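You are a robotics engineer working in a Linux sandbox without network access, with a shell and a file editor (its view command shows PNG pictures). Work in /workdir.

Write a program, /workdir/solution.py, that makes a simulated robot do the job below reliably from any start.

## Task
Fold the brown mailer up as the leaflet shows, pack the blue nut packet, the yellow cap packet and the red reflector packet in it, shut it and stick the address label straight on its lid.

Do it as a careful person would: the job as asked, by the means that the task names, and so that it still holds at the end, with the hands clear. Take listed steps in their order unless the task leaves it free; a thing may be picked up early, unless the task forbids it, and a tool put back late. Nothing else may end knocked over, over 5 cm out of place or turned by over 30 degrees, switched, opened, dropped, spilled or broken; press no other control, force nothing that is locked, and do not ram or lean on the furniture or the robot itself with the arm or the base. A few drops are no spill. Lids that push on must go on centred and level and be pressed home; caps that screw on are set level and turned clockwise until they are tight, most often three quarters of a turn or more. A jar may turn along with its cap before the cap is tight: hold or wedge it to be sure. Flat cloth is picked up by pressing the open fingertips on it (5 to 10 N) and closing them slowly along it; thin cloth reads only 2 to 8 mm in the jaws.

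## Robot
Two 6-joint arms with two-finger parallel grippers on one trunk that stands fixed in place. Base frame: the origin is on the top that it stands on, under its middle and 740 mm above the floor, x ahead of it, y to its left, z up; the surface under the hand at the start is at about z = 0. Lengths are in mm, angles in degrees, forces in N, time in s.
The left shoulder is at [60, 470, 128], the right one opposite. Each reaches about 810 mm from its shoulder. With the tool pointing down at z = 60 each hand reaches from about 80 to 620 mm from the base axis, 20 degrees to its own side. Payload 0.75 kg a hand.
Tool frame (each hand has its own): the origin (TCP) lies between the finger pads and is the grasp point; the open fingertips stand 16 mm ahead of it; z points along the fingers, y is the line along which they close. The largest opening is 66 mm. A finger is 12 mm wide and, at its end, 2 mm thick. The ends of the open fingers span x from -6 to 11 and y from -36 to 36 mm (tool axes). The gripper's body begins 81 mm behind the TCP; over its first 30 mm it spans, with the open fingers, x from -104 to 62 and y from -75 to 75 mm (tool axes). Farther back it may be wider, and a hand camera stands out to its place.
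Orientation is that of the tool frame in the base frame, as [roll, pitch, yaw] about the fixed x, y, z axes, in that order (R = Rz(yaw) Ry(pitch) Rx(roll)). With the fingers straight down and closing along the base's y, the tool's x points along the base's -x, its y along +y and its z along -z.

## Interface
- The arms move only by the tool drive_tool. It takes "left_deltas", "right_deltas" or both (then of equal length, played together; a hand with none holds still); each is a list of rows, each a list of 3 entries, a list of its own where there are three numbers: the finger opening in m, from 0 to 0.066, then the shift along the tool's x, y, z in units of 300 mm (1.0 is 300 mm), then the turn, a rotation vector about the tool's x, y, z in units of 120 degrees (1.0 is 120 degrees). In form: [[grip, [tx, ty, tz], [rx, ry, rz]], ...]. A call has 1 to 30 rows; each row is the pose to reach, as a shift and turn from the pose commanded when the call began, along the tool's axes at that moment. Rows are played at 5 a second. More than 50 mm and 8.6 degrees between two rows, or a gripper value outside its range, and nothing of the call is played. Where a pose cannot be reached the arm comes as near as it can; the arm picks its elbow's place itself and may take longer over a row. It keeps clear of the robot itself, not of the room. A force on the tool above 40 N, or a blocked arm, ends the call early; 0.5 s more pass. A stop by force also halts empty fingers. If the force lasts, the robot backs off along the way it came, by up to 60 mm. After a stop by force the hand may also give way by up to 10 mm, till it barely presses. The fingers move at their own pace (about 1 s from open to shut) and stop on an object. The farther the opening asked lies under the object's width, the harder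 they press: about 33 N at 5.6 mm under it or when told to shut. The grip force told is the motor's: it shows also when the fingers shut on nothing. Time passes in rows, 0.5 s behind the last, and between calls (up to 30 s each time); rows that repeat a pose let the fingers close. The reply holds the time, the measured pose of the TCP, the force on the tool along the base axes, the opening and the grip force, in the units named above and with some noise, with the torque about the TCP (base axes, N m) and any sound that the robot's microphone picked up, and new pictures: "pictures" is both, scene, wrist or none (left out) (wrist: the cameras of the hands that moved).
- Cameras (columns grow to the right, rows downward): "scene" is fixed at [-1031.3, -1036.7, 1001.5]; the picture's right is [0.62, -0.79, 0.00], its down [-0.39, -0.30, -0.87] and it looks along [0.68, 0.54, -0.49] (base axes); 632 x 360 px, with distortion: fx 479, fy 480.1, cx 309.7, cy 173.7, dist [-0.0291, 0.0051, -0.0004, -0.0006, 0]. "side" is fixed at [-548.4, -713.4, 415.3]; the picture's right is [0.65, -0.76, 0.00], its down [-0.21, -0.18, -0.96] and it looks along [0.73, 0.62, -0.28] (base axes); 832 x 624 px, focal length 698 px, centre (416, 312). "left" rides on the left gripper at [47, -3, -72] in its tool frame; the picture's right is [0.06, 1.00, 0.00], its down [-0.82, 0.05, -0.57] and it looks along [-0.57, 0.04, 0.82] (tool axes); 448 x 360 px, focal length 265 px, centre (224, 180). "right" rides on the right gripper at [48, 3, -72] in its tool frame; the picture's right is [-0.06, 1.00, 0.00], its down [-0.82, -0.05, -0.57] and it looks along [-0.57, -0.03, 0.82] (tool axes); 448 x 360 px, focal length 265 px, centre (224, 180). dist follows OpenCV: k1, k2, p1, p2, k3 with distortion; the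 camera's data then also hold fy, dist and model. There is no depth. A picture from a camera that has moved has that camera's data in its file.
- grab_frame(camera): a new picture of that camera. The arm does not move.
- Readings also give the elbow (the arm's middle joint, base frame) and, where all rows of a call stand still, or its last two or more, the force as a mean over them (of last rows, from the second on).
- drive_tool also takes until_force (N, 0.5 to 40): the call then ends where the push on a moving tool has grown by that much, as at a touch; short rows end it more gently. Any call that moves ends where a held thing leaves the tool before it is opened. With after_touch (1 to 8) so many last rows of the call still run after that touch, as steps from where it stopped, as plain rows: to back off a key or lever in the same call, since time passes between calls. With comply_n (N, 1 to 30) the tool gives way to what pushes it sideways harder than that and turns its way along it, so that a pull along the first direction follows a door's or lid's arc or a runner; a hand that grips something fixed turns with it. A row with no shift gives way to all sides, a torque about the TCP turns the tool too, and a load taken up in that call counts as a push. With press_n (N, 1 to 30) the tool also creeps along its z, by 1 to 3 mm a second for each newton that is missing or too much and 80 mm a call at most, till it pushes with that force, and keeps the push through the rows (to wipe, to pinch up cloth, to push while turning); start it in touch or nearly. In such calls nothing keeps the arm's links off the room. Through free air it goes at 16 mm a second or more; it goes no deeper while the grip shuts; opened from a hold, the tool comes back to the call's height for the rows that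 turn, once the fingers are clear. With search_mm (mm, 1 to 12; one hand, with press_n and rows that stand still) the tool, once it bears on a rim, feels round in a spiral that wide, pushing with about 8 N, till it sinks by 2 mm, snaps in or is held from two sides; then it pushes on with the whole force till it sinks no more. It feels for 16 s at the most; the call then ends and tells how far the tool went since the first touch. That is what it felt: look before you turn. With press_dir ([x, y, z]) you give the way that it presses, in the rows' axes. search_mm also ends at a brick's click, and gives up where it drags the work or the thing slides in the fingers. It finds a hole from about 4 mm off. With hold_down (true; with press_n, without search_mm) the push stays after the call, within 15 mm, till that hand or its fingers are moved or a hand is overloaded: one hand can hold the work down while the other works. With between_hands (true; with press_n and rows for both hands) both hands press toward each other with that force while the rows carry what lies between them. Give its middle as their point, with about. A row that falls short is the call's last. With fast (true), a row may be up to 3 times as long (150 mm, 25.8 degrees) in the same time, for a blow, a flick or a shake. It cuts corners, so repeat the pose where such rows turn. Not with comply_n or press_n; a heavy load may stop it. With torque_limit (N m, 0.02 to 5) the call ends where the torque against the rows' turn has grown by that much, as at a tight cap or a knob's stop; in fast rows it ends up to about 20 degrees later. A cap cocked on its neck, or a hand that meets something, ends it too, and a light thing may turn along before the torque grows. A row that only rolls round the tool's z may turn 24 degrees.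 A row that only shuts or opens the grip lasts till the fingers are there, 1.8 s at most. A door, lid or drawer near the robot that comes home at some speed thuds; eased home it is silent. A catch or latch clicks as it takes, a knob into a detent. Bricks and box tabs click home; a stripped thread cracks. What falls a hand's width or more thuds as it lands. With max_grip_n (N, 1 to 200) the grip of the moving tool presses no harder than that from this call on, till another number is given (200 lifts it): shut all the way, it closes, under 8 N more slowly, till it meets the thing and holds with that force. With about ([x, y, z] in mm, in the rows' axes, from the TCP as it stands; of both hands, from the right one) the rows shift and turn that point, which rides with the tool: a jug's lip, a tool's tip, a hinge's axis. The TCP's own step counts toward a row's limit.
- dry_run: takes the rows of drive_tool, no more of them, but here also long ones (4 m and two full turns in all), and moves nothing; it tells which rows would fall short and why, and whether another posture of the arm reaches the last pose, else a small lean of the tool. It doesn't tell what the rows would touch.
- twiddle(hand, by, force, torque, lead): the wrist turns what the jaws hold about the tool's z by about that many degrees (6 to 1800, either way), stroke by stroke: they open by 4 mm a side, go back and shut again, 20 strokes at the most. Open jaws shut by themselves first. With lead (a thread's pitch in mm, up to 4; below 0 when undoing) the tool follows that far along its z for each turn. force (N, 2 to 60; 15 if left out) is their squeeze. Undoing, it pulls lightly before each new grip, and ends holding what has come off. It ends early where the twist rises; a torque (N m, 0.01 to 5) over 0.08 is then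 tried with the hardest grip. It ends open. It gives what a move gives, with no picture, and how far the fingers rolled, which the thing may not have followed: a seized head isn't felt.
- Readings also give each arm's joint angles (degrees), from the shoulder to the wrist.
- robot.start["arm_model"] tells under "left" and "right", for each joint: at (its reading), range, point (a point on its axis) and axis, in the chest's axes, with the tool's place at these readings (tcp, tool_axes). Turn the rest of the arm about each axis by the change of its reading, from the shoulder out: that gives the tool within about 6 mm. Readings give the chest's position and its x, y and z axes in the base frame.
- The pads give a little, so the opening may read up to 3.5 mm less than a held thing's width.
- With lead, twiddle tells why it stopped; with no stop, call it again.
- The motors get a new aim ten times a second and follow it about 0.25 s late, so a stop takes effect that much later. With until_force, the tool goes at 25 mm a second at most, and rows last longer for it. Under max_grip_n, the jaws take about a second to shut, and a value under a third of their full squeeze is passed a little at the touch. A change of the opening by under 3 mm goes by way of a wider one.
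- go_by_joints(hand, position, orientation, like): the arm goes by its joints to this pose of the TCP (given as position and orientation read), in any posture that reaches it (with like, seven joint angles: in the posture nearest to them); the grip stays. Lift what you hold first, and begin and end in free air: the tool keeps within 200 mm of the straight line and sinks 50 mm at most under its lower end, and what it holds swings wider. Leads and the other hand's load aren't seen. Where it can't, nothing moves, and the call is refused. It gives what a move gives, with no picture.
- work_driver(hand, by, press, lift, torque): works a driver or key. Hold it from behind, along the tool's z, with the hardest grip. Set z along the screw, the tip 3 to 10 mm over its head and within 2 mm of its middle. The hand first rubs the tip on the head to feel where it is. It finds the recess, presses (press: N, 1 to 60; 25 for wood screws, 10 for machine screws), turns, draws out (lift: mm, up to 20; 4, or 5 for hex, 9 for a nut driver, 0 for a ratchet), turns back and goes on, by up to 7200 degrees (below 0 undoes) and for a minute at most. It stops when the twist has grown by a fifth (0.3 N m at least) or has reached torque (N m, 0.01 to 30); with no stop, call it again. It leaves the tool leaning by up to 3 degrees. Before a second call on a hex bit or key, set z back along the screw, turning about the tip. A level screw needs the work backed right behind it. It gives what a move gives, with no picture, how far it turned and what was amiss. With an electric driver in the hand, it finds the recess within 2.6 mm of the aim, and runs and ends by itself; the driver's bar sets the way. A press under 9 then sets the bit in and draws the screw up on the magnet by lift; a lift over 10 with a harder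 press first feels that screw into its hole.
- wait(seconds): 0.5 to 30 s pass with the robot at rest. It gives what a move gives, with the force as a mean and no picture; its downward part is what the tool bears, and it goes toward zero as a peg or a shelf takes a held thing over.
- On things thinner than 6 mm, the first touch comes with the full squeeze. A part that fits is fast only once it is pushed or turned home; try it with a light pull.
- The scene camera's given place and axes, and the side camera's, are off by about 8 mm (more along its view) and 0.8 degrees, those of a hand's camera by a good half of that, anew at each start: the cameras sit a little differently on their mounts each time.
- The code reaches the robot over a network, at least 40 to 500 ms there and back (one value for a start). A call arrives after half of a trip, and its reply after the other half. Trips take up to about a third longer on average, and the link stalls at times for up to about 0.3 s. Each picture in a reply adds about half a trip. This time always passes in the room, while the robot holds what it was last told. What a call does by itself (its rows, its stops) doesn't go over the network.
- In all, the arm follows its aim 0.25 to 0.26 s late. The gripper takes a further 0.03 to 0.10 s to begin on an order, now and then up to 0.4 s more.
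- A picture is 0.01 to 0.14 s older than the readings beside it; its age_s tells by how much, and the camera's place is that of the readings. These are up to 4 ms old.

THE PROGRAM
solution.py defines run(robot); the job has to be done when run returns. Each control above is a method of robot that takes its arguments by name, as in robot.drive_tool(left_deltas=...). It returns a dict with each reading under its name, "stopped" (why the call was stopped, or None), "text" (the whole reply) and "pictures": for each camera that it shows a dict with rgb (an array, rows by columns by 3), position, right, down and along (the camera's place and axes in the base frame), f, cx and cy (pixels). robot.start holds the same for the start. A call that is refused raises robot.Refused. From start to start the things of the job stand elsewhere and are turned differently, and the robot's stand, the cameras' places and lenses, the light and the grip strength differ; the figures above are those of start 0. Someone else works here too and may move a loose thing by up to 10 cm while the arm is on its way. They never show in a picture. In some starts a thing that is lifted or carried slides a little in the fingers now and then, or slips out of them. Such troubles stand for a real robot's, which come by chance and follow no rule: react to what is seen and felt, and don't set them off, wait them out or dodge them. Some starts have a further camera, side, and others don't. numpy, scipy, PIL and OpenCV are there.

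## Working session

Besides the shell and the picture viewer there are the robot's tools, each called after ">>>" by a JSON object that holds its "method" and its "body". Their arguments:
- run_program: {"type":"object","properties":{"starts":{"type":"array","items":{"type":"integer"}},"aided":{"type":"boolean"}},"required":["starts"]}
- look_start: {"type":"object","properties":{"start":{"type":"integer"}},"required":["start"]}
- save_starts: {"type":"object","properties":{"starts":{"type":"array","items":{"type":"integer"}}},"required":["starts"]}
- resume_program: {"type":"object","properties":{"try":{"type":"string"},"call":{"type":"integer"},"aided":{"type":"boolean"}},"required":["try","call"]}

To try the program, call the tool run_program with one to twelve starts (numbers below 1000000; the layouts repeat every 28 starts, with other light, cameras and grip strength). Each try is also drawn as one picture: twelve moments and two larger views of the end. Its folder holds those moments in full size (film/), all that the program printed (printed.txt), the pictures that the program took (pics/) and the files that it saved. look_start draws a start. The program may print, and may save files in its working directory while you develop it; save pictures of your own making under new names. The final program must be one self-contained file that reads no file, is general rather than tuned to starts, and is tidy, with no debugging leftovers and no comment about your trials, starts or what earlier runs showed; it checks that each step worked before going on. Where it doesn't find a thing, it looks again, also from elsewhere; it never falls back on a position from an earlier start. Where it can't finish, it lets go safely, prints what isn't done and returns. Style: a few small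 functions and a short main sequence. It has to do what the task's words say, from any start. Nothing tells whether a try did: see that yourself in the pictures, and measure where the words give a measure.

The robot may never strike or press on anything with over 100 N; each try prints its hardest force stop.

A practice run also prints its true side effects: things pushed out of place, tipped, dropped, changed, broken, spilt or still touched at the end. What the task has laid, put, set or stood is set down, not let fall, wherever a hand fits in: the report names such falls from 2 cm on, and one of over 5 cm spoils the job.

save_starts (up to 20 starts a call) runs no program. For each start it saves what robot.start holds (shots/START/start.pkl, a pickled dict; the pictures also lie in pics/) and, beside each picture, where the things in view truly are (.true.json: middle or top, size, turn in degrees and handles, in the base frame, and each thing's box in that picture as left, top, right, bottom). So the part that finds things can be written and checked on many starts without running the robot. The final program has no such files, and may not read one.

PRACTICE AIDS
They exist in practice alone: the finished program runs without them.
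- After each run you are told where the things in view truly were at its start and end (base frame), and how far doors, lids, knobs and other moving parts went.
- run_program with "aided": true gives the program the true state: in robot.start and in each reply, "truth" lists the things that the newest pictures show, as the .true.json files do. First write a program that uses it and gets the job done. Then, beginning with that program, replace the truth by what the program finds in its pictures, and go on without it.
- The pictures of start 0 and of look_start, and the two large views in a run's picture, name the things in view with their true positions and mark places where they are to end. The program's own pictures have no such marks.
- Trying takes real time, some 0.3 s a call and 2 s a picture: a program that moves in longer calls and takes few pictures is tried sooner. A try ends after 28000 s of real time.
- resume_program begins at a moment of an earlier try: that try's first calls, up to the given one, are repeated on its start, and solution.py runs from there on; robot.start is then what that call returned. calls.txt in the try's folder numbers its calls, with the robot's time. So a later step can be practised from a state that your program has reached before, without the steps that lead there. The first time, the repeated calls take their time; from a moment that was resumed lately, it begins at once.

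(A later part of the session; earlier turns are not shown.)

```bash
cd /workdir; cat dev/geo.py dev/box.py dev/arm.py
```

```text
import re
from typing import NamedTuple

import cv2
import numpy as np
from scipy.optimize import least_squares
from scipy.spatial.transform import Rotation

# ---------------------------------------------------------------- geometry (mm, degrees)

AXES = {'x': (1., 0., 0.), 'y': (0., 1., 0.), 'z': (0., 0., 1.)}


def unit(v):
    v = np.asarray(v, float)
    return v / np.linalg.norm(v)


def turn(axis, degrees, about=(0, 0, 0)):
    """The 4x4 transform that turns about an axis through a point."""
    T = np.eye(4)
    T[:3, :3] = cv2.Rodrigues(unit(AXES[axis] if isinstance(axis, str) else axis) * np.radians(degrees))[0]
    T[:3, 3] = about - T[:3, :3] @ about
    return T


def shift(x, y, z):
    T = np.eye(4)
    T[:3, 3] = x, y, z
    return T


def twist(v):
    """The transform of three shifts and a rotation vector."""
    T = shift(*v[:3])
    T[:3, :3] = cv2.Rodrigues(np.radians(v[3:6]))[0]
    return T


def untwist(T):
    return np.r_[T[:3, 3], np.degrees(Rotation.from_matrix(T[:3, :3]).as_rotvec())]


def inv(T):
    return np.linalg.inv(T)


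def apply(T, points):
    return np.asarray(points, float) @ T[:3, :3].T + T[:3, 3]


def planar(x, y, yaw):
    return shift(x, y, 0) @ turn('z', yaw)


def blend(A, B, share):
    T = A @ twist(np.r_[0, 0, 0, untwist(inv(A) @ B)[3:] * share])
    T[:3, 3] = A[:3, 3] + (B[:3, 3] - A[:3, 3]) * share
    return T


# ---------------------------------------------------------------- the arms

SHOULDER = {'left': (60, 470, 127.9), 'right': (60, -470, 127.9)}
UPPER_ARM, ELBOW_OFFSET, FOREARM, HAND = 300., 59.55, 300., 199.75
JOINT_LOW = np.array([-175, -104, 2, -175, -105, -175])
JOINT_HIGH = np.array([175, 70, 178, 175, 126, 175])


def links(side, q):
    """The frames of the six joints and, last, of the tool."""
    steps = (shift(*SHOULDER[side]) @ turn('z', q[0]), turn('y', q[1]),
             shift(ELBOW_OFFSET, 0, UPPER_ARM) @ turn('y', q[2]), turn('z', q[3]),
             shift(0, 0, FOREARM) @ turn('y', q[4]), turn('z', q[5]), shift(0, 0, HAND))
    frames = [steps[0]]
    for step in steps[1:]:
        frames.append(frames[-1] @ step)
    return frames


def forward(side, q):
    return links(side, q)[-1]


def joints_for(side, T, near=None):
    """The joint angles that put the tool at T, or None where it is out of reach."""
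    w = T[:3, 3] - HAND * T[:3, 2] - SHOULDER[side]
    upper, dist = np.hypot(UPPER_ARM, ELBOW_OFFSET), np.linalg.norm(w)
    cos = (dist ** 2 - upper ** 2 - FOREARM ** 2) / (2 * upper * FOREARM)
    if abs(cos) >= 1:
        return None
    bend, slant = np.arccos(cos), np.arctan2(ELBOW_OFFSET, UPPER_ARM)
    lean = np.arctan2(np.hypot(w[0], w[1]), w[2]) - np.arctan2(FOREARM * np.sin(bend), upper + FOREARM * cos)
    q = np.degrees([np.arctan2(w[1], w[0]), lean - slant, bend + slant])
    M = (turn('z', q[0]) @ turn('y', q[1] + q[2]))[:3, :3].T @ T[:3, :3]
    a, b, c = np.degrees([np.arctan2(M[1, 2], M[0, 2]), np.arccos(np.clip(M[2, 2], -1, 1)),
                          np.arctan2(M[2, 1], -M[2, 0])])
    options = [np.r_[q, a, b, c], np.r_[q, a % 360 - 180, -b, c % 360 - 180]]
    q = options[0] if near is None else min(options, key=lambda o: np.abs(o - near).sum())
    return q if np.all(q > JOINT_LOW) and np.all(q < JOINT_HIGH) else None


def read_joints(reply, side):
    q = np.delete(reply[side + '_joint angles'], 2)
    return q * (-1, 1, 1, -1, 1, -1) if side == 'left' else q


def read_pose(reply, side):
    T = shift(*reply[side + '_position'])
    T[:3, :3] = Rotation.from_euler('xyz', reply[side + '_orientation'], degrees=True).as_matrix()
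    return T


def camera_pose(picture):
    T = shift(*picture['position'])
    T[:3, :3] = Rotation.from_matrix(np.array([picture['right'], picture['down'], picture['along']]).T).as_matrix()
    return T


def project(picture, points):
    """Pixels of points given in the camera's frame."""
    return points[..., :2] / np.maximum(points[..., 2:], 1.) * picture['f'] + (picture['cx'] - .5, picture['cy'] - .5)


def rays(picture, pixels):
    xy = (np.asarray(pixels, float) - (picture['cx'] - .5, picture['cy'] - .5)) / picture['f']
    return np.concatenate([xy, np.ones_like(xy[..., :1])], -1)


# ---------------------------------------------------------------- the mailer
# Its frame lies on the table under the middle of the base; x runs to the lid, y to the left.

CARD = 3.


def mirrored(half):
    return half + [(x, -y) for x, y in reversed(half)]


def build_panels():
    """name: (parent, a point of its crease, the crease's axis, outline on the flat blank)."""
    ear = [(58.5, 94.7), (58.5, 143), (62, 147), (97, 147), (110.5, 123), (112.5, 94.7)]
    notch = [(-115.5, 10), (-111, 9), (-107, 5.5), (-105.5, 0.1)]
    panels = {
        'base': (None, None, None, mirrored([(-56.5, 98), (56.5, 98)])),
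        'front': ('base', (-56.5, 0), (0, 1, 0), mirrored(notch[::-1] + [(-115.5, 94.7), (-56.5, 94.7)])),
        'back': ('base', (56.5, 0), (0, -1, 0), mirrored([(56.5, 94.7), (115.5, 94.7)])),
        'lid': ('back', (115.5, 0), (0, -1, 0), mirrored([(115.5, 87), (225, 87)])),
        'tuck': ('lid', (225, 0), (0, -1, 0), mirrored([(225, 83), (257, 83), (267, 80.3), (274.3, 73), (277, 63)]))}
    for s, sign in (('left', 1), ('right', -1)):
        for name, parent, crease, outline in (
                ('front ear', 'front', 94.7, [(-x, y) for x, y in ear[::-1]]),
                ('back ear', 'back', 94.7, ear),
                ('wing', 'lid', 87, [(116.5, 87), (120, 103), (130, 116), (145, 128), (165, 137), (200, 137), (218, 87)]),
                ('outer', 'base', 98, [(-56.5, 98), (-56.5, 157), (56.5, 157), (56.5, 98)]),
                ('top', s + ' outer', 157, [(-53, 157), (-53, 163.7), (53, 163.7), (53, 157)]),
                ('inner', s + ' top', 163.7, [(-53, 163.7), (-49.5, 221), (49.5, 221), (53, 163.7)])):
            panels[s + ' ' + name] = (parent, (0, sign * crease), (sign, 0, 0), [(x, sign * y) for x, y in outline[::sign]])
    return panels


PANELS = build_panels()


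def panel_frames(angles):
    """For each panel, the transform from the flat blank to its folded place."""
    frames = {'base': np.eye(4)}
    for name, (parent, point, axis, _) in PANELS.items():
        if parent:
            frames[name] = frames[parent] @ turn(axis, angles.get(name, 0), np.r_[point, CARD / 2])
    return frames


# ---------------------------------------------------------------- moving the arms

SIDES = ('left', 'right')
DOWN = np.diag([-1., 1., -1., 1.])
TIP = np.array([3.4, 0, 16.3])          # the middle of the shut fingertips, in the tool frame
OPEN = 66.
JOINT_AXES = (2, 1, 1, 2, 1, 2)
STIFFNESS = np.array([200., 340, 320, 60, 120, 40])     # N m a radian


class Trouble(Exception):
    """A step has not worked."""


def droop_and_drag(side, q):
    """How far each joint sags under the arm's weight, and how far friction lets it trail its command."""
    frames = links(side, q)
    out = frames[0][:3, 0]
    weights = ((7.8, frames[1], (20, 0, 200)), (3.1, frames[2], (0, 0, 100)), (4., frames[3], (0, 0, 250)),
               (10., frames[5], (-18, 0, 93)))
    shoulder, elbow = (sum(w * (apply(F, c) - frames[j][:3, 3]) @ out for w, F, c in weights[j - 1:]) / 1000
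                       for j in (1, 2))
    return np.array([0, .09 * shoulder, .11 * elbow, 0, 0, 0]), np.array([.18, .1 + .063 * abs(shoulder), .47, .2, .26, .2])


class Aim(NamedTuple):
    """What a hand is to do: its true pose, its opening and the force (N, base axes) that its fingertips exert."""
    pose: np.ndarray
    grip: float
    push: np.ndarray


class Arm:
    """One arm. Its poses are where the tool truly is: the readings, corrected by the joints' offsets."""

    def __init__(self, side, reply):
        self.side, self.offsets, self.bearing = side, np.zeros(6), 0.
        self.read(reply)
        self.command, self.way = read_pose(reply, side), np.zeros(6)
        self.aim = Aim(self.pose, min(self.gap, OPEN), np.zeros(3))

    def read(self, reply):
        q = read_joints(reply, self.side)
        fine = joints_for(self.side, read_pose(reply, self.side), q)
        self.q = fine if fine is not None and np.abs(fine - q).max() < .5 else q
        self.gap, self.force = reply[self.side + '_finger_gap'], np.array(reply[self.side + '_contact_force'])

    @property
    def pose(self):
        return forward(self.side, self.q + self.offsets)

    @property
    def goal(self):
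        return self.aim.pose

    def joints(self, aim, near):
        """The joint readings that reach a pose, with what the joints yield under the push added."""
        q = joints_for(self.side, aim.pose, near)
        if q is None:
            raise Trouble(f'the {self.side} hand cannot reach {aim.pose[:3, 3].round()}')
        tip = apply(aim.pose, TIP + (0, self.bearing, 0))
        torques = [np.cross(tip - F[:3, 3], aim.push) @ F[:3, k] for F, k in zip(links(self.side, q), JOINT_AXES)]
        return q - self.offsets + np.degrees(np.array(torques) / 1000 / STIFFNESS)

    def commands(self, aims):
        """For each aim, the command that brings the soft arm there, and the way its joints last moved."""
        q, way, out = self.joints(self.aim, self.q), self.way, []
        for aim in aims:
            last, q = q, self.joints(aim, q)
            way = np.clip(way + (q - last) / .2, -1, 1)
            droop, drag = droop_and_drag(self.side, q)
            out.append((forward(self.side, q - droop + drag * way), way))
        return out

    def learn(self, share):
        """In free air: take what is left between aim and reading into the idea of the command."""
        droop, drag = droop_and_drag(self.side, self.q)
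        self.command = blend(self.command, forward(self.side, self.q - droop + drag * self.way), share)

    def track(self, path, grip=None, push=None, mm=30, degrees=6):
        """Rows along a path of poses; a pose may come as (pose, push) or (pose, push, grip)."""
        start, rows = self.aim._replace(grip=self.aim.grip if grip is None else grip), []
        for point in path:
            T, force, gap = (*point, None)[:3] if isinstance(point, tuple) else (point, push, None)
            end = Aim(T, start.grip if gap is None else gap, start.push if force is None else np.array(force, float))
            way = untwist(inv(start.pose) @ T)
            n = int(np.ceil(max(1, np.linalg.norm(way[:3]) / mm, np.linalg.norm(way[3:]) / degrees,
                                np.linalg.norm(end.push - start.push) / 4)))
            rows += [Aim(blend(start.pose, T, i / n), end.grip, start.push + (end.push - start.push) * i / n)
                     for i in range(1, n + 1)]
            start = end
        return rows


class Rig:
    def __init__(self, robot):
        self.robot, self.reply = robot, robot.start
        self.arms = {side: Arm(side, robot.start) for side in SIDES}
        self.left, self.right = self.arms.values()

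    def take(self, reply):
        self.reply = reply
        for arm in self.arms.values():
            arm.read(reply)
        return reply

    def play(self, tracks, pictures='none', **options):
        """Plays {arm: aims}, one row each. Returns why it was stopped, if it was."""
        count = max(map(len, tracks.values()))
        for first in range(0, count, 30):
            rows, plans = {}, {}
            for arm, track in tracks.items():
                aims = (track + track[-1:] * count)[first:min(first + 30, count)]
                plans[arm] = aims, arm.commands(aims)
                moves = [untwist(inv(arm.command) @ C) for C, _ in plans[arm][1]]
                rows[arm.side + '_deltas'] = [[aim.grip / 1000, (m[:3] / 300).tolist(), (m[3:] / 120).tolist()]
                                              for aim, m in zip(aims, moves)]
            last = first + 30 >= count
            stopped = self.take(self.robot.drive_tool(pictures=pictures if last else 'none', **rows, **options))['stopped']
            for arm, (aims, commands) in plans.items():
                if stopped:
                    self.after_stop(arm, aims, commands, stopped)
                else:
                    arm.aim, (arm.command, arm.way) = aims[-1], commands[-1]
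            if stopped:
                print(stopped)
                return stopped
        return None

    def after_stop(self, arm, aims, commands, why):
        found = re.search(r'row (\d+)', why)
        row = min(int(found.group(1)), len(aims)) - 1 if found else len(aims) - 1
        here, end = read_pose(self.reply, arm.side), commands[row][0]
        begin = commands[row - 1][0] if row else arm.command
        line = end[:3, 3] - begin[:3, 3]
        share = np.clip((here[:3, 3] - begin[:3, 3]) @ line / max(line @ line, 1e-6), -2, 1)
        arm.command = blend(begin, end, share) if "row's line" in why else here
        arm.aim, arm.way = Aim(arm.pose, aims[row].grip, np.zeros(3)), commands[row][1]

    def move(self, paths, grip=None, push=None, mm=30, degrees=6, free=False, **options):
        """Moves {arm: path}; the hands start together."""
        stopped = self.play({arm: arm.track(path, grip, push, mm, degrees) for arm, path in paths.items()}, **options)
        if free and not stopped:
            for arm in paths:
                arm.learn(.5)
        return stopped

    def go(self, arm, *path, **options):
        return self.move({arm: path or [arm.goal]}, **options)

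    def wait(self, seconds):
        self.take(self.robot.wait(seconds=seconds))
```

```bash
cd /workdir; cat dev/dbg.py dev/ops.py dev/e9.py dev/mk.sh
```

```text
np.set_printoptions(precision=1, suppress=True, linewidth=170)
OFFS = {0: ([0.35, -0.49, 0.27, -1.12, -0.09, 0.21], [0.65, 0.1, -0.46, -1.65, 0.35, -1.88])}
def truth(rig):
    return {t['name'].replace('brown mailer ', '').replace('brown mailer', 'base').replace('wall top', 'top').replace(' wall', '').replace('lid wing', 'wing').replace(' flap', ''): t for t in rig.reply['truth']}
def true_box(rig):
    m = truth(rig)['base']; return planar(m['centre'][0], m['centre'][1], (m['yaw'] + 90 + 90) % 180 - 90)
def true_angles(rig):
    return {k: t['now'] for k, t in truth(rig).items() if 'now' in t}
def show(rig, tag, *arms):
    if 'truth' not in rig.reply: return
    B = true_box(rig); s = f"{tag} t={rig.reply['clock']} box={B[0, 3]:.0f},{B[1, 3]:.0f},{truth(rig)['base']['yaw'] + 90:.0f},t{truth(rig)['base']['tilt']}"
    for a in arms:
        s += f" {a.side[0].upper()} tip={apply(inv(B) @ a.pose, TIP).round()} err={(a.pose[:3, 3] - a.goal[:3, 3]).round()} F={a.force.round()} g={a.gap}".replace('.]', ']').replace('. ', ' ').replace('  ', ' ')
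    now = {k: round(v) for k, v in true_angles(rig).items()}; old = show.__dict__.setdefault('old', {})
    print(s, ' '.join(f"{k.replace('left ', 'L').replace('right ', 'R').replace(' ', '')}={v}" for k, v in sorted(now.items()) if abs(v - old.get(k, 0)) > 1))
    old.update({k: v for k, v in now.items() if abs(v - old.get(k, 0)) > 1})
def begin(robot, n=0):
    rig = Rig(robot)
    for a, o in zip((rig.left, rig.right), OFFS[n]):
        a.offsets = np.array(o); a.aim = a.aim._replace(pose=a.pose)
    return rig, rig.left, rig.right
def look(rig, box, *arms):
    if 'truth' not in rig.reply: return
    box.pose = true_box(rig); box.angles.update(true_angles(rig))
def snap(rig):
    if 'truth' in rig.reply: rig.robot.grab_frame(camera='side')

VERBOSE = False
def spanstate(rig, arm, crease, s, tag):
    if 'truth' not in rig.reply or not VERBOSE: return
    C = inv(crease) @ arm.pose
    f, r = (apply(C, TIP + (0, k * s * arm.gap / 2, 0)) for k in (1, -1))
    F = crease[:3, :3].T @ arm.force; M = crease[:3, :3].T @ rig.reply[arm.side + '_torque']
    print(f" {tag} f=({f[0]:.1f},{f[2]:.1f}) r=({r[0]:.1f},{r[2]:.1f}) F={F[0]:.0f},{F[2]:.0f} M={M[1]:.2f} g={arm.gap}")

import pickle, base64
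class Counted:
    def __init__(s, robot, n): s.r, s.n, s.start = robot, n, robot.start
    def __getattr__(s, k):
        def f(**a):
            s.n += 1
            r = getattr(s.r, k)(**a)
            if r.get('heard'): print('SOUND', s.n, r['heard'])
            return r
        return f
def staged(robot, stages, rig=None):
    box = Box(); box.pose = planar(102, 191, 7); marks = {}; first = None
    if rig is None:
        rig = begin(Counted(robot, 0))[0]
    rig.box = box
    if RESUME:
        first, (n, arms, box.__dict__) = pickle.loads(base64.b64decode(RESUME))
        if isinstance(rig.robot, Counted): rig.robot.n = n
        for a, d in zip(rig.arms.values(), arms):
            a.__dict__.update(d); a.aim = Aim(*d['aim'])
    for name, f in stages:
        if first and name != first: continue
        first = None
        if isinstance(rig.robot, Counted):
            marks[name] = pickle.loads(pickle.dumps((rig.robot.n, [{**a.__dict__, 'aim': tuple(a.aim)} for a in rig.arms.values()], box.__dict__)))
            pickle.dump(marks, open('marks.pkl', 'wb')); print('==', name, rig.robot.n)
        if f: f(rig, box)
        else: return


# ---------------------------------------------------------------- ways to use a hand

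UP = np.array([0, 0, 1.])
HOME = planar(70, 195, 15)
CLEAR = 270.


class Box:
    def __init__(self):
        self.pose, self.angles = np.eye(4), {}

    def frame(self, panel, **angles):
        return self.pose @ panel_frames({**self.angles, **{k.replace('_', ' '): v for k, v in angles.items()}})[panel]


def hand(point, heading, tilt, finger=0., roll=0):
    """Tool pose: the tip of a finger (y offset) at point; the fingers point toward heading and close along it."""
    return shift(*point) @ turn('z', heading - 90) @ turn('x', tilt) @ turn('z', roll) @ DOWN @ shift(*-(TIP + (0, finger, 0)))


def back(T, mm):
    return T @ shift(0, 0, -mm)


def above(T, z):
    return shift(0, 0, z - T[2, 3]) @ T


def rest(angle):
    return max(.545 * (angle - 8), 0)


def steps(a, b, step):
    return np.linspace(a, b, int(np.ceil(abs(b - a) / step)) + 1)


def on_flap(angle, r, off=0.):
    """A point on the outer face of a flap, in its crease's frame (x along the flat flap)."""
    a = np.radians(angle)
    return r * np.cos(a) + off * np.sin(a), 0, CARD / 2 + r * np.sin(a) - off * np.cos(a)


def swing(arm, A, B):
    """The poses from A to B with all joints turning evenly."""
    a = joints_for(arm.side, A, arm.q)
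    b = joints_for(arm.side, B)
    if a is None or b is None:
        raise Trouble(f'the {arm.side} hand cannot reach {B[:3, 3].round()}')
    return [forward(arm.side, q) for q in np.linspace(a, b, int(np.abs(b - a).max() / 6) + 2)[1:]]


def aloft(arm, T, z):
    """T raised to the height z, and drawn toward the shoulder as far as the arm's reach demands."""
    T = above(T, max(T[2, 3], z))
    x, y, rise = apply(T, (0, 0, -HAND)) - SHOULDER[arm.side]
    keep = min(1., np.sqrt(max(590 ** 2 - rise ** 2, 0)) / np.hypot(x, y))
    return shift(x * (keep - 1), y * (keep - 1), 0) @ T


def travel(rig, arm, *path, over=120., grip=None, **options):
    """Up to the height over, across, and down to the path's first pose."""
    A, B = (aloft(arm, T, over) for T in (arm.goal, path[0]))
    rig.go(arm, A, *swing(arm, A, B), *path, free=True, grip=grip, mm=42, degrees=7, **options)


def bear(rig, arm, want, tries=3):
    for _ in range(tries):
        if abs(want - arm.force[2]) < 3:
            return
        rig.go(arm, push=np.r_[arm.aim.push[:2], max(arm.aim.push[2] - (want - arm.force[2]) * .8, -want - 15)])


def hold_down(rig, arm, T, newtons=22, over=120.):
    travel(rig, arm, shift(0, 0, 25) @ T, over=over, grip=0)
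    rig.go(arm, shift(0, 0, 6) @ T, mm=10, free=True)
    rig.go(arm, T, (T, -.7 * newtons * UP), mm=4)
    bear(rig, arm, newtons)


def let_up(rig, arm, mm=40):
    rig.go(arm, (arm.goal, 0 * UP), shift(0, 0, 5) @ arm.goal, shift(0, 0, mm) @ arm.goal)


def try_prise(rig, arm, crease, length, s, top):
    """Lifts a flat flap: one finger presses beside its crease, the other takes its edge, and the hand rolls."""
    def span(tilt, gap, z=2.5):
        return crease @ hand((-3.5, 0, z), 180, tilt, finger=s * gap / 2, roll=90 - 90 * s)
    gap, tilt = length + 3, 2.8
    travel(rig, arm, span(tilt, length + 7, 20), grip=length + 7, over=40 if np.linalg.norm((arm.goal - crease)[:2, 3]) < 60 else 120)
    rig.go(arm, span(tilt, length + 7, 8), mm=12, free=True); spanstate(rig, arm, crease, s, 'hover')
    arm.bearing = 20 * s
    rig.go(arm, span(tilt, length + 7), (span(tilt, length + 7), -16 * UP), mm=3)
    bear(rig, arm, 22); spanstate(rig, arm, crease, s, 'down')
    rig.go(arm, *[span(tilt, gap)] * 6, grip=length - 14, max_grip_n=8)
    bear(rig, arm, 22); spanstate(rig, arm, crease, s, 'shut')
    for goal in (-10, -22, -35, -top):
        if arm.gap < length - 4:
            break
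        tilt = goal
        rig.go(arm, span(tilt, gap), degrees=2); spanstate(rig, arm, crease, s, 'roll')
        bear(rig, arm, 22, 1)
    held = arm.gap >= length - 4
    rig.go(arm, (span(tilt / 2, gap), -10 * UP), degrees=3)
    rig.go(arm, (span(tilt / 2, OPEN, 9), 0 * UP), *[span(tilt / 2, OPEN, 9)] * 2, span(tilt / 2, OPEN, 50), grip=OPEN, max_grip_n=200)
    arm.bearing = 0
    return held


def prise(rig, box, arm, crease, length, s, top=45):
    for _ in range(4):
        held = try_prise(rig, arm, box.pose @ crease, length, s, top)
        look(rig, box)
        if held:
            return
    raise Trouble('a flap would not lift')


def grasp_pose(point, inward, s):
    """The tool in a flat panel's plane, its fingertips at point."""
    return hand((*point, CARD / 2), inward, 90, roll=90 - 90 * s)


def front_wall(rig, box):
    L = rig.left
    prise(rig, box, L, planar(-56.5, 45, 180), 59, 1, 38)
    show(rig, 'front prised')
    G = grasp_pose((-95, 45), 0, 1)
    def at(a):
        return box.frame('front', front=a) @ G
    travel(rig, L, back(at(36), 30), grip=44, over=90)
    rig.go(L, at(36), mm=8)
    rig.go(L, *[at(36)] * 5, grip=0); show(rig, 'pinch', L)
    start = at(42)
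    box.pose = HOME
    rig.go(L, start, at(42), mm=8, degrees=2); show(rig, 'carried', L)
    rig.go(L, *[at(a) for a in steps(42, 125, 5)], push=-2 * UP); show(rig, 'up', L)
    for a, f in ((135, 6), (140, 12), (144, 18)):
        rig.go(L, at(a), push=-f * UP, degrees=3); show(rig, f'up{a}', L)
    rig.go(L, (at(130), 0 * UP), *[at(a) for a in steps(130, 79, 6)])
    rig.go(L, *[L.goal] * 3, back(L.goal, 40), grip=25)
    box.angles['front'] = 79
    look(rig, box); show(rig, 'released', L)


def back_wall(rig, box):
    L, R = rig.left, rig.right
    prise(rig, box, L, planar(225, 0, 0), 52, -1)
    box.angles['tuck'] = 22
    hold_down(rig, R, box.pose @ hand((0, -172, CARD), 90, 33), 25)
    look(rig, box); show(rig, 'tuck prised', R)
    G = grasp_pose((255, 20), 180, -1)
    T = box.frame('tuck', tuck=50) @ G
    travel(rig, L, back(T, 30), grip=52, over=90)
    rig.go(L, T, mm=8)
    rig.go(L, *[T] * 5, grip=0); show(rig, 'pinch', L)
    def at(a, lid=12):
        return box.frame('tuck', back=a, lid=np.interp(a, (0, 30), (0, lid)), tuck=np.interp(a, (0, 40, 110, 140), (50, 30, 10, 5))) @ G
    for a, b in ((0, 110), (110, 130), (130, 138), (138, 144)):
        rig.go(L, *[at(x) for x in steps(a, b, 4)], mm=15); show(rig, f'lift {b}', L)
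    rig.go(L, *[box.frame('tuck', back=a, lid=np.interp(a, (78, 144), (2, 12)), tuck=np.interp(a, (78, 144), (20, 5))) @ G for a in steps(144, 78, 5)])
    rig.go(L, *[L.goal] * 3, back(L.goal, 35), grip=25)
    box.angles.update(back=78, lid=2)
    look(rig, box); show(rig, 'released', L)


    let_up(rig, R, 120)


def aimed(tip, axis, bracket, finger=0.):
    """Tool pose: a fingertip at tip, the wrist in the direction axis from it, the camera on the side opposite bracket."""
    z = -unit(axis)
    y = unit(np.cross(bracket, z))
    T = shift(*tip)
    T[:3, :3] = np.c_[np.cross(y, z), y, z]
    return T @ shift(*-(TIP + (0, finger, 0)))


def park(rig, arm):
    sign = 1 if arm.side == 'left' else -1
    travel(rig, arm, hand((230, sign * 220, CLEAR), 0, 0, roll=0 if sign > 0 else 180), over=CLEAR)


def grab_box(rig, box, arm, angle=80):
    """Pinches the front wall; box.held is then the tool in the box's frame."""
    sign = 1 if arm.side == 'left' else -1
    T = box.frame('front', front=angle) @ grasp_pose((-89, sign * 72), -20 * sign, sign)
    travel(rig, arm, back(T, 45), grip=36, over=CLEAR)
    rig.go(arm, T, mm=12)
    rig.go(arm, *[T] * 5, grip=0); show(rig, 'grab', arm)
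    box.held = inv(box.pose) @ T


def slide_box(rig, box, arm, pose):
    rig.go(arm, (arm.goal, 0 * UP), pose @ box.held, mm=10, degrees=2)
    box.pose = pose


def ear_pose(box, wall, s, angle, off=3.):
    W = box.frame(wall)
    k = 1 if wall == 'back' else -1
    out, up, inward = W[:3, 1] * s, W[:3, 0] * k, W[:3, 2]
    a = np.radians(angle)
    tip = apply(W, (k * 56.5, s * 94.7, 1.5)) + up * 22 + out * (40 * np.cos(a) + off * np.sin(a)) + inward * (40 * np.sin(a) - off * np.cos(a))
    if wall == 'back':
        lean = np.interp(angle, (0, 60, 110, 150), (.9, .9, .65, .5)), np.interp(angle, (0, 30, 90, 150), (-.1, 0, .55, .8))
    else:
        lean = np.interp(angle, (0, 60), (.35, .5)), np.interp(angle, (0, 90, 150), (0, .25, .42))
    return aimed(tip, up + out * lean[0] + inward * lean[1], -out - inward * (.25 if wall == 'back' else 0))


def fold_ear(rig, box, arm, wall, s, top=160):
    def at(angle, off=3.):
        return ear_pose(box, wall, s, angle, off)
    travel(rig, arm, shift(0, 0, 50) @ at(0, 28), grip=0, over=130)
    rig.go(arm, at(0, 24), free=True)
    for a, b in ((0, 45), (45, 90), (90, 130), (130, top)):
        rig.go(arm, *[at(x) for x in steps(a, b, 6)], mm=8); show(rig, f'{wall} ear {b}', arm)
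    rig.go(arm, *[at(x) for x in steps(top, 65, 10)], mm=12)
    rig.go(arm, back(at(65, 8), 50))
    box.angles[f'{arm.side} {wall} ear'] = 76
    look(rig, box); show(rig, 'released', arm)


def roll_pose(box, s, angle):
    """Where the fingertip pushes the side flap, for the sum of its three creases' angles."""
    outer, over = min(angle, 90), max(angle - 90, 0)
    name = SIDES[s < 0]
    F = box.pose @ panel_frames({name + ' outer': outer, name + ' top': over / 2, name + ' inner': over / 2})[name + ' inner']
    return apply(F, (-15, s * np.interp(angle, (90, 200, 270), (200, 203, 198)), -1))


def roll_hand(box, s, tip, tilt, finger):
    """finger: how far outward of the hand's middle the pushing fingertip is."""
    out = box.pose[:3, 1] * s
    return aimed(tip, UP + out * np.tan(np.radians(tilt)), -box.pose[:3, 0], finger * -s)


def release(rig, arm, mm=50, gap=30):
    rig.go(arm, (arm.goal, 0 * UP), *[(arm.goal, None, gap)] * 3, back(arm.goal, mm))


def grab_back(rig, box, arm):
    sign = 1 if arm.side == 'left' else -1
    T = box.frame('back', back=72) @ aimed((103, sign * 76, CARD / 2), (.42, sign, 0), (1, 0, 0))
    travel(rig, arm, back(T, 80), grip=56, over=230)
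    rig.go(arm, T, mm=15)
    rig.go(arm, *[T] * 6, grip=0); show(rig, 'grab', arm)
    box.held = inv(box.pose) @ T


def raise_side(rig, box, arm, holder, s):
    B = box.pose
    edge = -s * (221 if s < 0 else 100)
    def tilted(share):
        return B @ turn('x', s * share * np.degrees(np.arcsin(68 / (221 + abs(edge)))), (0, edge, 0))
    aside = shift(*(B[:3, 1] * 34))
    rig.go(holder, (holder.goal, 0 * UP), (aside if s < 0 else np.eye(4)) @ tilted(1) @ box.held, degrees=1.5, mm=6); show(rig, 'tilted', holder)
    def at(angle, tilt=35., finger=33.):
        return roll_hand(box, s, roll_pose(box, s, angle), tilt, finger)
    hook = roll_hand(box, s, apply(tilted(1), (-15, s * 199, -26)), 35, 33)
    travel(rig, arm, hook if s < 0 else aside @ hook, grip=OPEN, over=160)
    rig.move({holder: [tilted(1) @ box.held], arm: [hook]}, mm=8); show(rig, 'hook', arm)
    n = 10
    rig.move({holder: [tilted(1 - i / n) @ box.held for i in range(1, n + 1)], arm: [blend(hook, at(35), i / n) for i in range(1, n + 1)]})
    rig.go(holder, push=-8 * UP); show(rig, 'lowered', arm, holder)
    rig.go(arm, *[at(x) for x in steps(35, 92, 5)], mm=10); show(rig, 'raised', arm)


def roll_over(rig, box, arm, s):
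    def at(angle, tilt=35., finger=33.):
        return roll_hand(box, s, roll_pose(box, s, angle), tilt, finger)
    rig.go(arm, *[at(x, np.interp(x, (90, 150), (35, 40))) for x in steps(92, 150, 5)], mm=10); show(rig, 'over', arm)
    rig.go(arm, *[(at(150, 40, g / 2), None, g) for g in steps(66, 0, 9)])
    rig.go(arm, at(150, 18, 0), *[(at(150, 18, -g / 2), None, g) for g in steps(0, 66, 9)])
    for a, b in ((150, 205), (205, 225)):
        rig.go(arm, *[at(x, np.interp(x, (150, 215), (18, 0)), -33) for x in steps(a, b, 5)], mm=10); show(rig, f'roll {b}', arm)
    T = roll_hand(box, s, apply(box.pose, (-15, s * 94.6, 28)), 0, 0)
    rig.go(arm, *[(blend(arm.goal, T, i / 6), None, 66 - 9 * i) for i in range(1, 7)]); show(rig, 'closing', arm)
    rig.go(arm, *[T] * 5, grip=0, max_grip_n=14); show(rig, 'squeezed', arm)


def seat(rig, box, arm, s):
    T = arm.goal
    for k in range(2):
        rig.go(arm, push=-(24 + 5 * k) * UP)
        rig.go(arm, T @ turn('y', -8 * s, TIP), T @ turn('y', 3 * s, TIP), T, degrees=3); show(rig, 'rocked', arm)
    Y = apply(inv(box.pose) @ arm.pose, TIP)[1]
    rig.go(arm, T, T, max_grip_n=7)
    rig.go(arm, *[(T, None, 16)] * 3, (T, 0 * UP, 24), back(T, 50), max_grip_n=200); show(rig, 'released', arm)
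    T = roll_hand(box, s, apply(box.pose, (-15, Y - s * 2, 63)), 0, 0)
    rig.go(arm, *[shift(0, 0, 12) @ T] * 3, grip=0, free=True)
    rig.go(arm, T, (T, -22 * UP), T, mm=3); show(rig, 'pressed', arm)
    let_up(rig, arm); show(rig, 'up', arm)


def right_ears(rig, box):
    park(rig, rig.right)
    grab_box(rig, box, rig.left)
    slide_box(rig, box, rig.left, planar(215, 168, 0))
    rig.go(rig.left, push=-10 * UP)
    look(rig, box); show(rig, 'slid', rig.left); box.held = inv(box.pose) @ rig.left.goal
    for wall in ('back', 'front'):
        fold_ear(rig, box, rig.right, wall, -1)


def right_roll(rig, box):
    L, R = rig.left, rig.right
    release(rig, L)
    look(rig, box)
    grab_back(rig, box, L)
    raise_side(rig, box, R, L, -1)
    rig.go(L, box.pose @ turn('y', -19, (56.5, 0, 1.5)) @ box.held, degrees=3); show(rig, 'upright', L)
    look(rig, box)
    roll_over(rig, box, R, -1)
    release(rig, L, 80)
    look(rig, box)
    grab_box(rig, box, L)
    rig.go(L, (L.goal, -6 * UP), box.pose @ turn('y', 11, (-56.5, 0, 1.5)) @ box.held, degrees=2)
    seat(rig, box, R, -1)


def left_ears(rig, box):
    L, R = rig.left, rig.right
    look(rig, box); box.held = inv(box.pose) @ L.goal
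    park(rig, R)
    slide_box(rig, box, L, planar(215, 45, 0))
    release(rig, L); park(rig, L); snap(rig)
    look(rig, box); show(rig, 'slid')
    grab_box(rig, box, R, 88)
    rig.go(R, push=-10 * UP)
    look(rig, box)
    for wall in ('back', 'front'):
        fold_ear(rig, box, L, wall, 1)


def left_roll(rig, box):
    L, R = rig.left, rig.right
    snap(rig); look(rig, box); box.held = inv(box.pose) @ R.goal
    raise_side(rig, box, L, R, 1); snap(rig)
    look(rig, box)
    roll_over(rig, box, L, 1)
    seat(rig, box, L, 1); snap(rig)

def run(robot, rig=None):
    staged(robot, [('front', front_wall), ('back', back_wall), ('rears', right_ears), ('rroll', right_roll), ('lears', left_ears), ('lroll', left_roll), ('end', None)], rig)
#!/bin/sh
# mk.sh exp.py [TRY MARK [STAGE]]
cd /workdir; cat dev/geo.py dev/box.py dev/arm.py dev/dbg.py dev/ops.py "$1" > solution.py
python3 - "$2" "$3" "${4:-$3}" >> solution.py <<'P'
import sys,pickle,base64,glob
t,s,n=sys.argv[1:]
if t:
    d=glob.glob(f'runs/{t}*')[0]; m=pickle.load(open(d+'/marks.pkl','rb'))[s]
    print('RESUME =',base64.b64encode(pickle.dumps((n,m)))); print('resume',d[5:],'call',m[0],file=sys.stderr)
else: print('RESUME = None')
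P
python3 -m py_compile solution.py
```

```bash
cd /workdir; cat dev/chk.py dev/dry.py dev/t.py dev/flat.py dev/mont.py; ls runs | tail -5; ls runs/035_start0 runs/035_start0/pics | head -40
```

```text
import numpy as np, cv2
from scipy.spatial import ConvexHull
from itertools import product
for f in ('geo','box','arm'): exec(open(f'/workdir/dev/{f}.py').read())
class Hull:
    def __init__(s, pts):
        pts=np.array(pts,float); h=ConvexHull(pts); s.v=pts[h.vertices]; s.eq=np.unique(h.equations.round(4),axis=0)
        s.faces=[]
        P=[]
        for e in s.eq:
            f=s.v[np.abs(s.v@e[:3]+e[3])<.1]
            if len(f)<3: continue
            c=f.mean(0); a=unit(f[0]-c); b=np.cross(e[:3],a); f=f[np.argsort(np.arctan2((f-c)@b,(f-c)@a))]; s.faces.append(f)
            for p,q in zip(f,np.roll(f,1,0)):
                P+=list(np.linspace(p,q,int(np.linalg.norm(p-q)/5)+2))
        s.p=np.unique(np.round(P,1),axis=0); s.c=s.v.mean(0); s.r=np.linalg.norm(s.v-s.c,axis=1).max()
def cube(x,y,z): return Hull(list(product(x,y,z)))
def cyl(r,z0,z1): return Hull([(r*np.cos(a),r*np.sin(a),z) for a in np.arange(12)*np.pi/6 for z in (z0,z1)])
FING=Hull([(x,y,16.3) for x in(-1.5,8.3) for y in(0,2)]+[(x,y,-39) for x in(-23,30) for y in(4.3,30)]+[(x,y,-81) for x in(-23,30) for y in(7,26)])
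HANDP={'rail':cube((-30,30),(-73,73),(-100,-81)),'motor':cube((-28,28),(-38,38),(-215,-100)),'bracket':cube((-108,-28),(-25,25),(-133,-90)),'cam':cube((38,62),(-24,24),(-95,-65))}
FORE=cyl(27,0,300); UPPER=cyl(32,0,306)
WORLD={'foot':(cyl(50,0,45),shift(-10,0,0)),'block':(cyl(38,45,115),shift(-10,0,0)),'bar':(cyl(22,0,500),shift(-10,0,110)@turn('y',-17.5)),
 'lbase':(cyl(75,0,165),shift(60,470,0)),'lbase2':(cube((-150,160),(-95,95),(6,14)),shift(60,470,0)),'lbox':(cube((-200,-70),(-55,55),(6,65)),shift(60,470,0)),'rbase':(cyl(75,0,165),shift(60,-470,0)),
 'leaflet':(Hull([(x,y,z) for y in(-100,400) for x,z in((400,0),(593,265),(593,0))]),np.eye(4)),
 'board':(cube((-40,360),(-320,-73),(0,12)),np.eye(4)),'feeder':(cube((185,345),(-300,-105),(0,87)),np.eye(4))}
PH={n:Hull([(x,y,z) for x,y in p[3] for z in(0,3)]) for n,p in PANELS.items()}
def hand_parts(T,g,side=None,near=None):
    d={k:(h,T) for k,h in HANDP.items()}
    d['f+']=(FING,T@shift(0,g/2,0)); d['f-']=(FING,T@np.diag([1,-1,1,1.])@shift(0,g/2,0))
    q=joints_for(side,T,near) if side else None
    if q is not None:
        F=links(side,q); d['fore']=(FORE,F[3]); d['upper']=(UPPER,F[1]@turn('y',11.2))
    return d,q
def box_parts(B,ang): return {n:(PH[n],B@F) for n,F in panel_frames(ang).items()}
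def dist(a,b):
    (h,T),(k,U)=a,b
    d=np.linalg.norm(apply(T,h.c)-apply(U,k.c))-h.r-k.r
    if d>40: return d
    M=inv(U)@T
    return min((apply(M,h.p)@k.eq[:,:3].T+k.eq[:,3]).max(1).min(),(apply(inv(M),k.p)@h.eq[:,:3].T+h.eq[:,3]).max(1).min())
def near_pairs(A,Bp,lim,tag=''):
    return {f'{tag}{a}/{b}':round(d) for a in A for b in Bp if (d:=dist(A[a],Bp[b]))<lim}
def check(hands,B=None,ang={},lim=12,fl=3,near={}):
    """hands: {side:(T,gap)}"""
    out={}; P={}; Q={}
    for s,(T,g) in hands.items():
        P[s],Q[s]=hand_parts(T,g,s,near.get(s)); t=s[0].upper()+':'
        if Q[s] is None: out[t+'UNREACH']=0
        out.update(near_pairs({k:v for k,v in P[s].items() if k!='upper'},WORLD,lim+2,t))
        for k,(h,U) in P[s].items():
            z=apply(U,h.v)[:,2].min()
            if z<(lim if k[:2] not in('f+','f-') else 0): out[t+k+'/table']=round(z)
        if B is not None:
            bp=box_parts(B,ang)
            out.update(near_pairs({k:v for k,v in P[s].items() if k not in('f+','f-')},bp,lim,t))
            out.update(near_pairs({k:P[s][k] for k in('f+','f-')},bp,fl,t))
    if len(P)==2: out.update(near_pairs(P['left'],P['right'],lim+10,'LR:'))
    if B is not None: out.update({k:v for k,v in near_pairs(box_parts(B,ang),{k:v for k,v in WORLD.items() if k!='lbase2'},5,'box:').items()})
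    return out,Q
def draw(hands,B=None,ang={},az=225,el=35,centre=None,scale=1.1,size=(480,400),world=True):
    parts=[]
    for s,(T,g) in hands.items(): parts+=[(v,(90,90,200) if s=='left' else (90,170,90)) for k,v in hand_parts(T,g,s)[0].items() if k!='upper']
    if B is not None: parts+=[(v,(215,170,110)) for v in box_parts(B,ang).values()]
    if world: parts+=[(v,(170,170,170)) for k,v in WORLD.items() if k in('foot','block','lbase','leaflet','board','feeder')]
    V=(turn('z',az+90)@turn('x',90-el))[:3,:3]; c=np.array(centre if centre is not None else B[:3,3]+(20,0,70))
    img=np.full((size[1],size[0],3),245,np.uint8); zb=np.full(img.shape[:2],-1e9); yy,xx=np.mgrid[:size[1],:size[0]]
    for (h,T),col in parts:
        for f in h.faces:
            p=(apply(T,f)-c)@V*scale*(1,-1,1)+(size[0]/2,size[1]/2,0); n=np.cross(p[1]-p[0],p[2]-p[0])
            if abs(n[2])<1e-3: continue
            m=np.zeros(zb.shape,np.uint8); pi=np.round(p[:,:2]).astype(np.int32); cv2.fillConvexPoly(m,pi,1); cv2.polylines(m,[pi],True,2)
            z=np.clip(p[0,2]-(n[0]*(xx-p[0,0])+n[1]*(yy-p[0,1]))/n[2],p[:,2].min(),p[:,2].max()); k=(m>0)&(z>zb); zb[k]=z[k]
            img[k]=np.array(col)*(.55+.45*abs(unit(n)[2])); img[k&(m==2)]=np.array(col)*.4
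    return img
def sheet(ims,cols=4):
    ims=ims+[ims[0]*0]*(-len(ims)%cols)
    cv2.imwrite('/workdir/pics/m.png',np.vstack([np.hstack(ims[i:i+cols]) for i in range(0,len(ims),cols)])[...,::-1])
"""Runs solution.py without physics; reports reach and collisions (hand-hand, hand-world) per call."""
import sys,pickle,inspect
sys.path.insert(0,'/workdir/dev'); sys.path.insert(0,'/workdir')
import numpy as np, chk, solution as S
class Fake(S.Rig):
    def play(s,tracks,pictures='none',**o):
        s.capped=o.get('max_grip_n',8 if s.capped else 200)<100
        worst={}; qs={a.side:[] for a in tracks}
        for i in range(max(map(len,tracks.values()))):
            for a,t in tracks.items():
                aim=t[min(i,len(t)-1)]; q=S.joints_for(a.side,aim.pose,a.q)
                if q is None: worst[a.side+' UNREACH']=0
                else:
                    if np.abs(q-a.q).max()>25: worst[a.side+' JUMP']=int(np.abs(q-a.q).max())
                    a.q=q; qs[a.side].append(q)
                a.aim=aim; a.gap=max(aim.grip,3)+(17 if s.capped else 0); a.force=-aim.push
            if i%2==0 or i==len(t)-1:
                out,_=chk.check({a.side:(a.goal,a.gap) for a in s.arms.values()},near={a.side:a.q for a in s.arms.values()})
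                if s.panels:
                    for a in tracks:
                        P=chk.hand_parts(a.goal,a.gap)[0]; out.update(chk.near_pairs(P,chk.box_parts(s.box.pose,s.box.angles),6,a.side[0].upper()+':'))
                for k,v in out.items(): worst[k]=min(v,worst.get(k,99))
        s.rows+=i+3.5; s.calls+=1
        fr=[f for f in inspect.stack() if f.filename.endswith('solution.py') and f.function not in('go','move','run')]
        for side,q in qs.items():
            if q:
                q=np.array(q)
                if np.abs(q[:,4]).min()<18 or np.abs(q[:,[3,5]]).max()>160 or q[:,4].max()>118 or q[:,2].min()<38 or q[:,2].max()>168: worst[side[0]+'q']=f'{q.min(0).round()}..{q.max(0).round()}'.replace('.]',']').replace('. ',' ')
        if worst and worst!=s.last: print('<'.join(f'{f.function}:{f.lineno}' for f in fr[:2]),worst)
        s.last=worst
    capped=False; panels=False; rows=0; calls=0; last=None
    def move(s,paths,grip=None,push=None,mm=30,degrees=6,free=False,**o):
        s.panels=free and any(f.function=='travel' for f in inspect.stack()[:4]); return super().move(paths,grip,push,mm,degrees,False,**o)
    def wait(s,t): pass
class Rb: start=pickle.load(open('/workdir/shots/0/start.pkl','rb'))
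Rb.start.pop('truth',None); Rb.start['text']=''
rig=Fake(Rb)
S.run(Rb,rig); print('calls',rig.calls,'sim s',rig.rows*.2)
import sys; sys.path[:0]=['/workdir/dev','/workdir']
from chk import *
import solution as S
np.set_printoptions(precision=0,suppress=True)
box=S.Box(); box.pose=planar(*eval(sys.argv[1])); box.angles=dict(front=88,back=84,lid=2,tuck=20)
H=box.frame('front')@S.grasp_pose((-89,-72),12,-1); HP=hand_parts(H,3)[0]
W=box.frame('back'); out,up,inw=W[:3,1],W[:3,0],W[:3,2]
bp=box_parts(box.pose,box.angles); obst={**{k:bp[k] for k in('lid','left wing','tuck','front','left front ear','left outer')},**HP,'leaf':WORLD['leaflet']}
for a in (0,25,50,75,100,130,165):
    r=np.radians(a); tip=apply(W,(56.5,94.7,1.5))+up*22+out*(42*np.cos(r)+5*np.sin(r))+inw*(42*np.sin(r)-5*np.cos(r))
    res=[]
    for lo in (0,.2,.4,.6,.8):
      for li in (-.3,-.1,.1,.3,.5,.7):
        for rot in (-30,0,30,60,90):
            T=S.aimed(tip,up+out*lo+inw*li,-out*np.cos(np.radians(rot))+inw*np.sin(np.radians(rot)))
            q=joints_for('left',T)
            if q is None or q[4]<16: continue
            P=hand_parts(T,0)[0]; c=min(dist(p,o) for p in P.values() for o in obst.values())
            res.append((min(c,q[4]-8),round(c),round(q[4]),lo,li,rot,round(q[3]),round(q[5])))
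    res.sort(reverse=True); print(a,[x[1:] for x in res[:5]])

def blank_mask(scale, pad=0):
    mask = np.zeros((int(500 * scale), int(460 * scale)), np.uint8)
    for *_, outline in PANELS.values():
        cv2.fillPoly(mask, [np.round((np.array(outline)[:, ::-1] + (230, 170)) * scale * 16).astype(np.int32)], 1, shift=4)
    return mask


def blank_edge():
    """Points along the flat blank's rim, with their outward normals."""
    mask, points, normals = blank_mask(2), [], []
    for *_, outline in PANELS.values():
        for a, b in zip(np.array(outline, float), np.roll(outline, -1, 0)):
            length = np.linalg.norm(b - a)
            n = np.array([a[1] - b[1], b[0] - a[0]]) / length
            for t in np.arange(2, length - 1.5, 3.):
                p = a + (b - a) * t / length
                if not any(mask[tuple(np.round((p + n * d + (170, 230)) * 2).astype(int))] for d in (2, 4, 6)):
                    points.append(np.r_[p, CARD])
                    normals.append(np.r_[n, 0])
    return np.array(points), np.array(normals)


def warmth(rgb):
    f = cv2.GaussianBlur(rgb.astype(np.float32), (0, 0), .7) + 4
    return np.log(f[..., 0] / f[..., 2]), f.mean(2)


def sample(image, pixels):
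    shape = pixels.shape[:-1]
    p = pixels.reshape(-1, shape[-1], 2).astype(np.float32)
    return cv2.remap(image, p[..., 0], p[..., 1], cv2.INTER_LINEAR, borderMode=cv2.BORDER_CONSTANT, borderValue=np.nan).reshape(shape)

RIM = blank_edge()

def fit_flat(picture, T, reaches=(25, 12, 6, 3, 3)):
    """T: blank in camera."""
    warm, light = warmth(picture['rgb'])
    dark = np.nanpercentile(light, 80) * .4
    P0, N = RIM
    for reach in reaches:
        eye = inv(T)[:3, 3]
        P = P0.copy(); P[((eye - P) * N).sum(1) > 0, 2] = 0
        u = project(picture, apply(T, P)); n = project(picture, apply(T, P + np.cross(N, (0, 0, 1)))) - u
        n = np.c_[-n[:, 1], n[:, 0]]; n /= np.linalg.norm(n, axis=1)[:, None]
        n *= np.sign(((project(picture, apply(T, P + N)) - u) * n).sum(1))[:, None]
        d = np.arange(-reach - 3, reach + 3.1, .5)
        px = u[:, None] + n[:, None] * d[:, None]
        w, l = sample(warm, px), sample(light, px)
        g = (w[:, :-12] - w[:, 12:]); g1 = (w[:, 4:-8] - w[:, 8:-4])
        ok = (g > .25) & (l[:, 12:] > dark) & (l[:, :-12] > dark)
        score = np.where(ok, g1, 0); score = np.nan_to_num(score)
        k = score.argmax(1); good = (score.max(1) > .1) & (k > 0) & (k < score.shape[1] - 1) & (apply(T, P)[:, 2] > 20)
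        i = np.flatnonzero(good); k = k[i]
        if len(i) < 20: return None
        a, b, c = score[i, k - 1], score[i, k], score[i, k + 1]
        off = d[6:-6][k] + .25 * (a - c) / np.minimum(a - 2 * b + c, -1e-6)
        target = u[i] + n[i] * off[:, None]
        f = lambda v: ((project(picture, apply(twist(v) @ T, P[i])) - target) * n[i]).sum(1)
        s = least_squares(f, np.zeros(6), loss='cauchy', f_scale=max(reach / 6, .5))
        T = twist(s.x) @ T
    res = f(s.x * 0)
    J = s.jac
    return T, dict(n=int((np.abs(res) < 1).sum()), rms=np.median(np.abs(res)), P=P[i], target=target, nrm=n[i], res=res, cov=np.linalg.inv(J.T @ J))
import sys,glob
from PIL import Image, ImageDraw
def mont(files,out,cols=3,scale=1.0,rot=False):
    ims=[Image.open(f).convert('RGB') for f in files]
    if rot: ims=[m.rotate(180) for m in ims]
    w=int(max(m.width for m in ims)*scale);h=int(max(m.height for m in ims)*scale)
    W=Image.new('RGB',(w*cols,h*((len(ims)+cols-1)//cols)))
    for i,(m,f) in enumerate(zip(ims,files)):
        m=m.resize((int(m.width*scale),int(m.height*scale)),Image.LANCZOS)
        ImageDraw.Draw(m).text((3,3),f.split('/')[-1][:-4],fill=(255,255,0))
        W.paste(m,((i%cols)*w,(i//cols)*h))
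    W.save(out)
if __name__=='__main__':
    a=sys.argv[1:]
    mont(a[3:],'/workdir/pics/m.png',int(a[0]),float(a[1]),a[2]=='r')
031_start0
032_start0
033_start0
034_start0
035_start0
runs/035_start0:
calls.txt
film
film.png
marks.pkl
pics
printed.txt
solution.py

runs/035_start0/pics:
162_side.json
162_side.png
```

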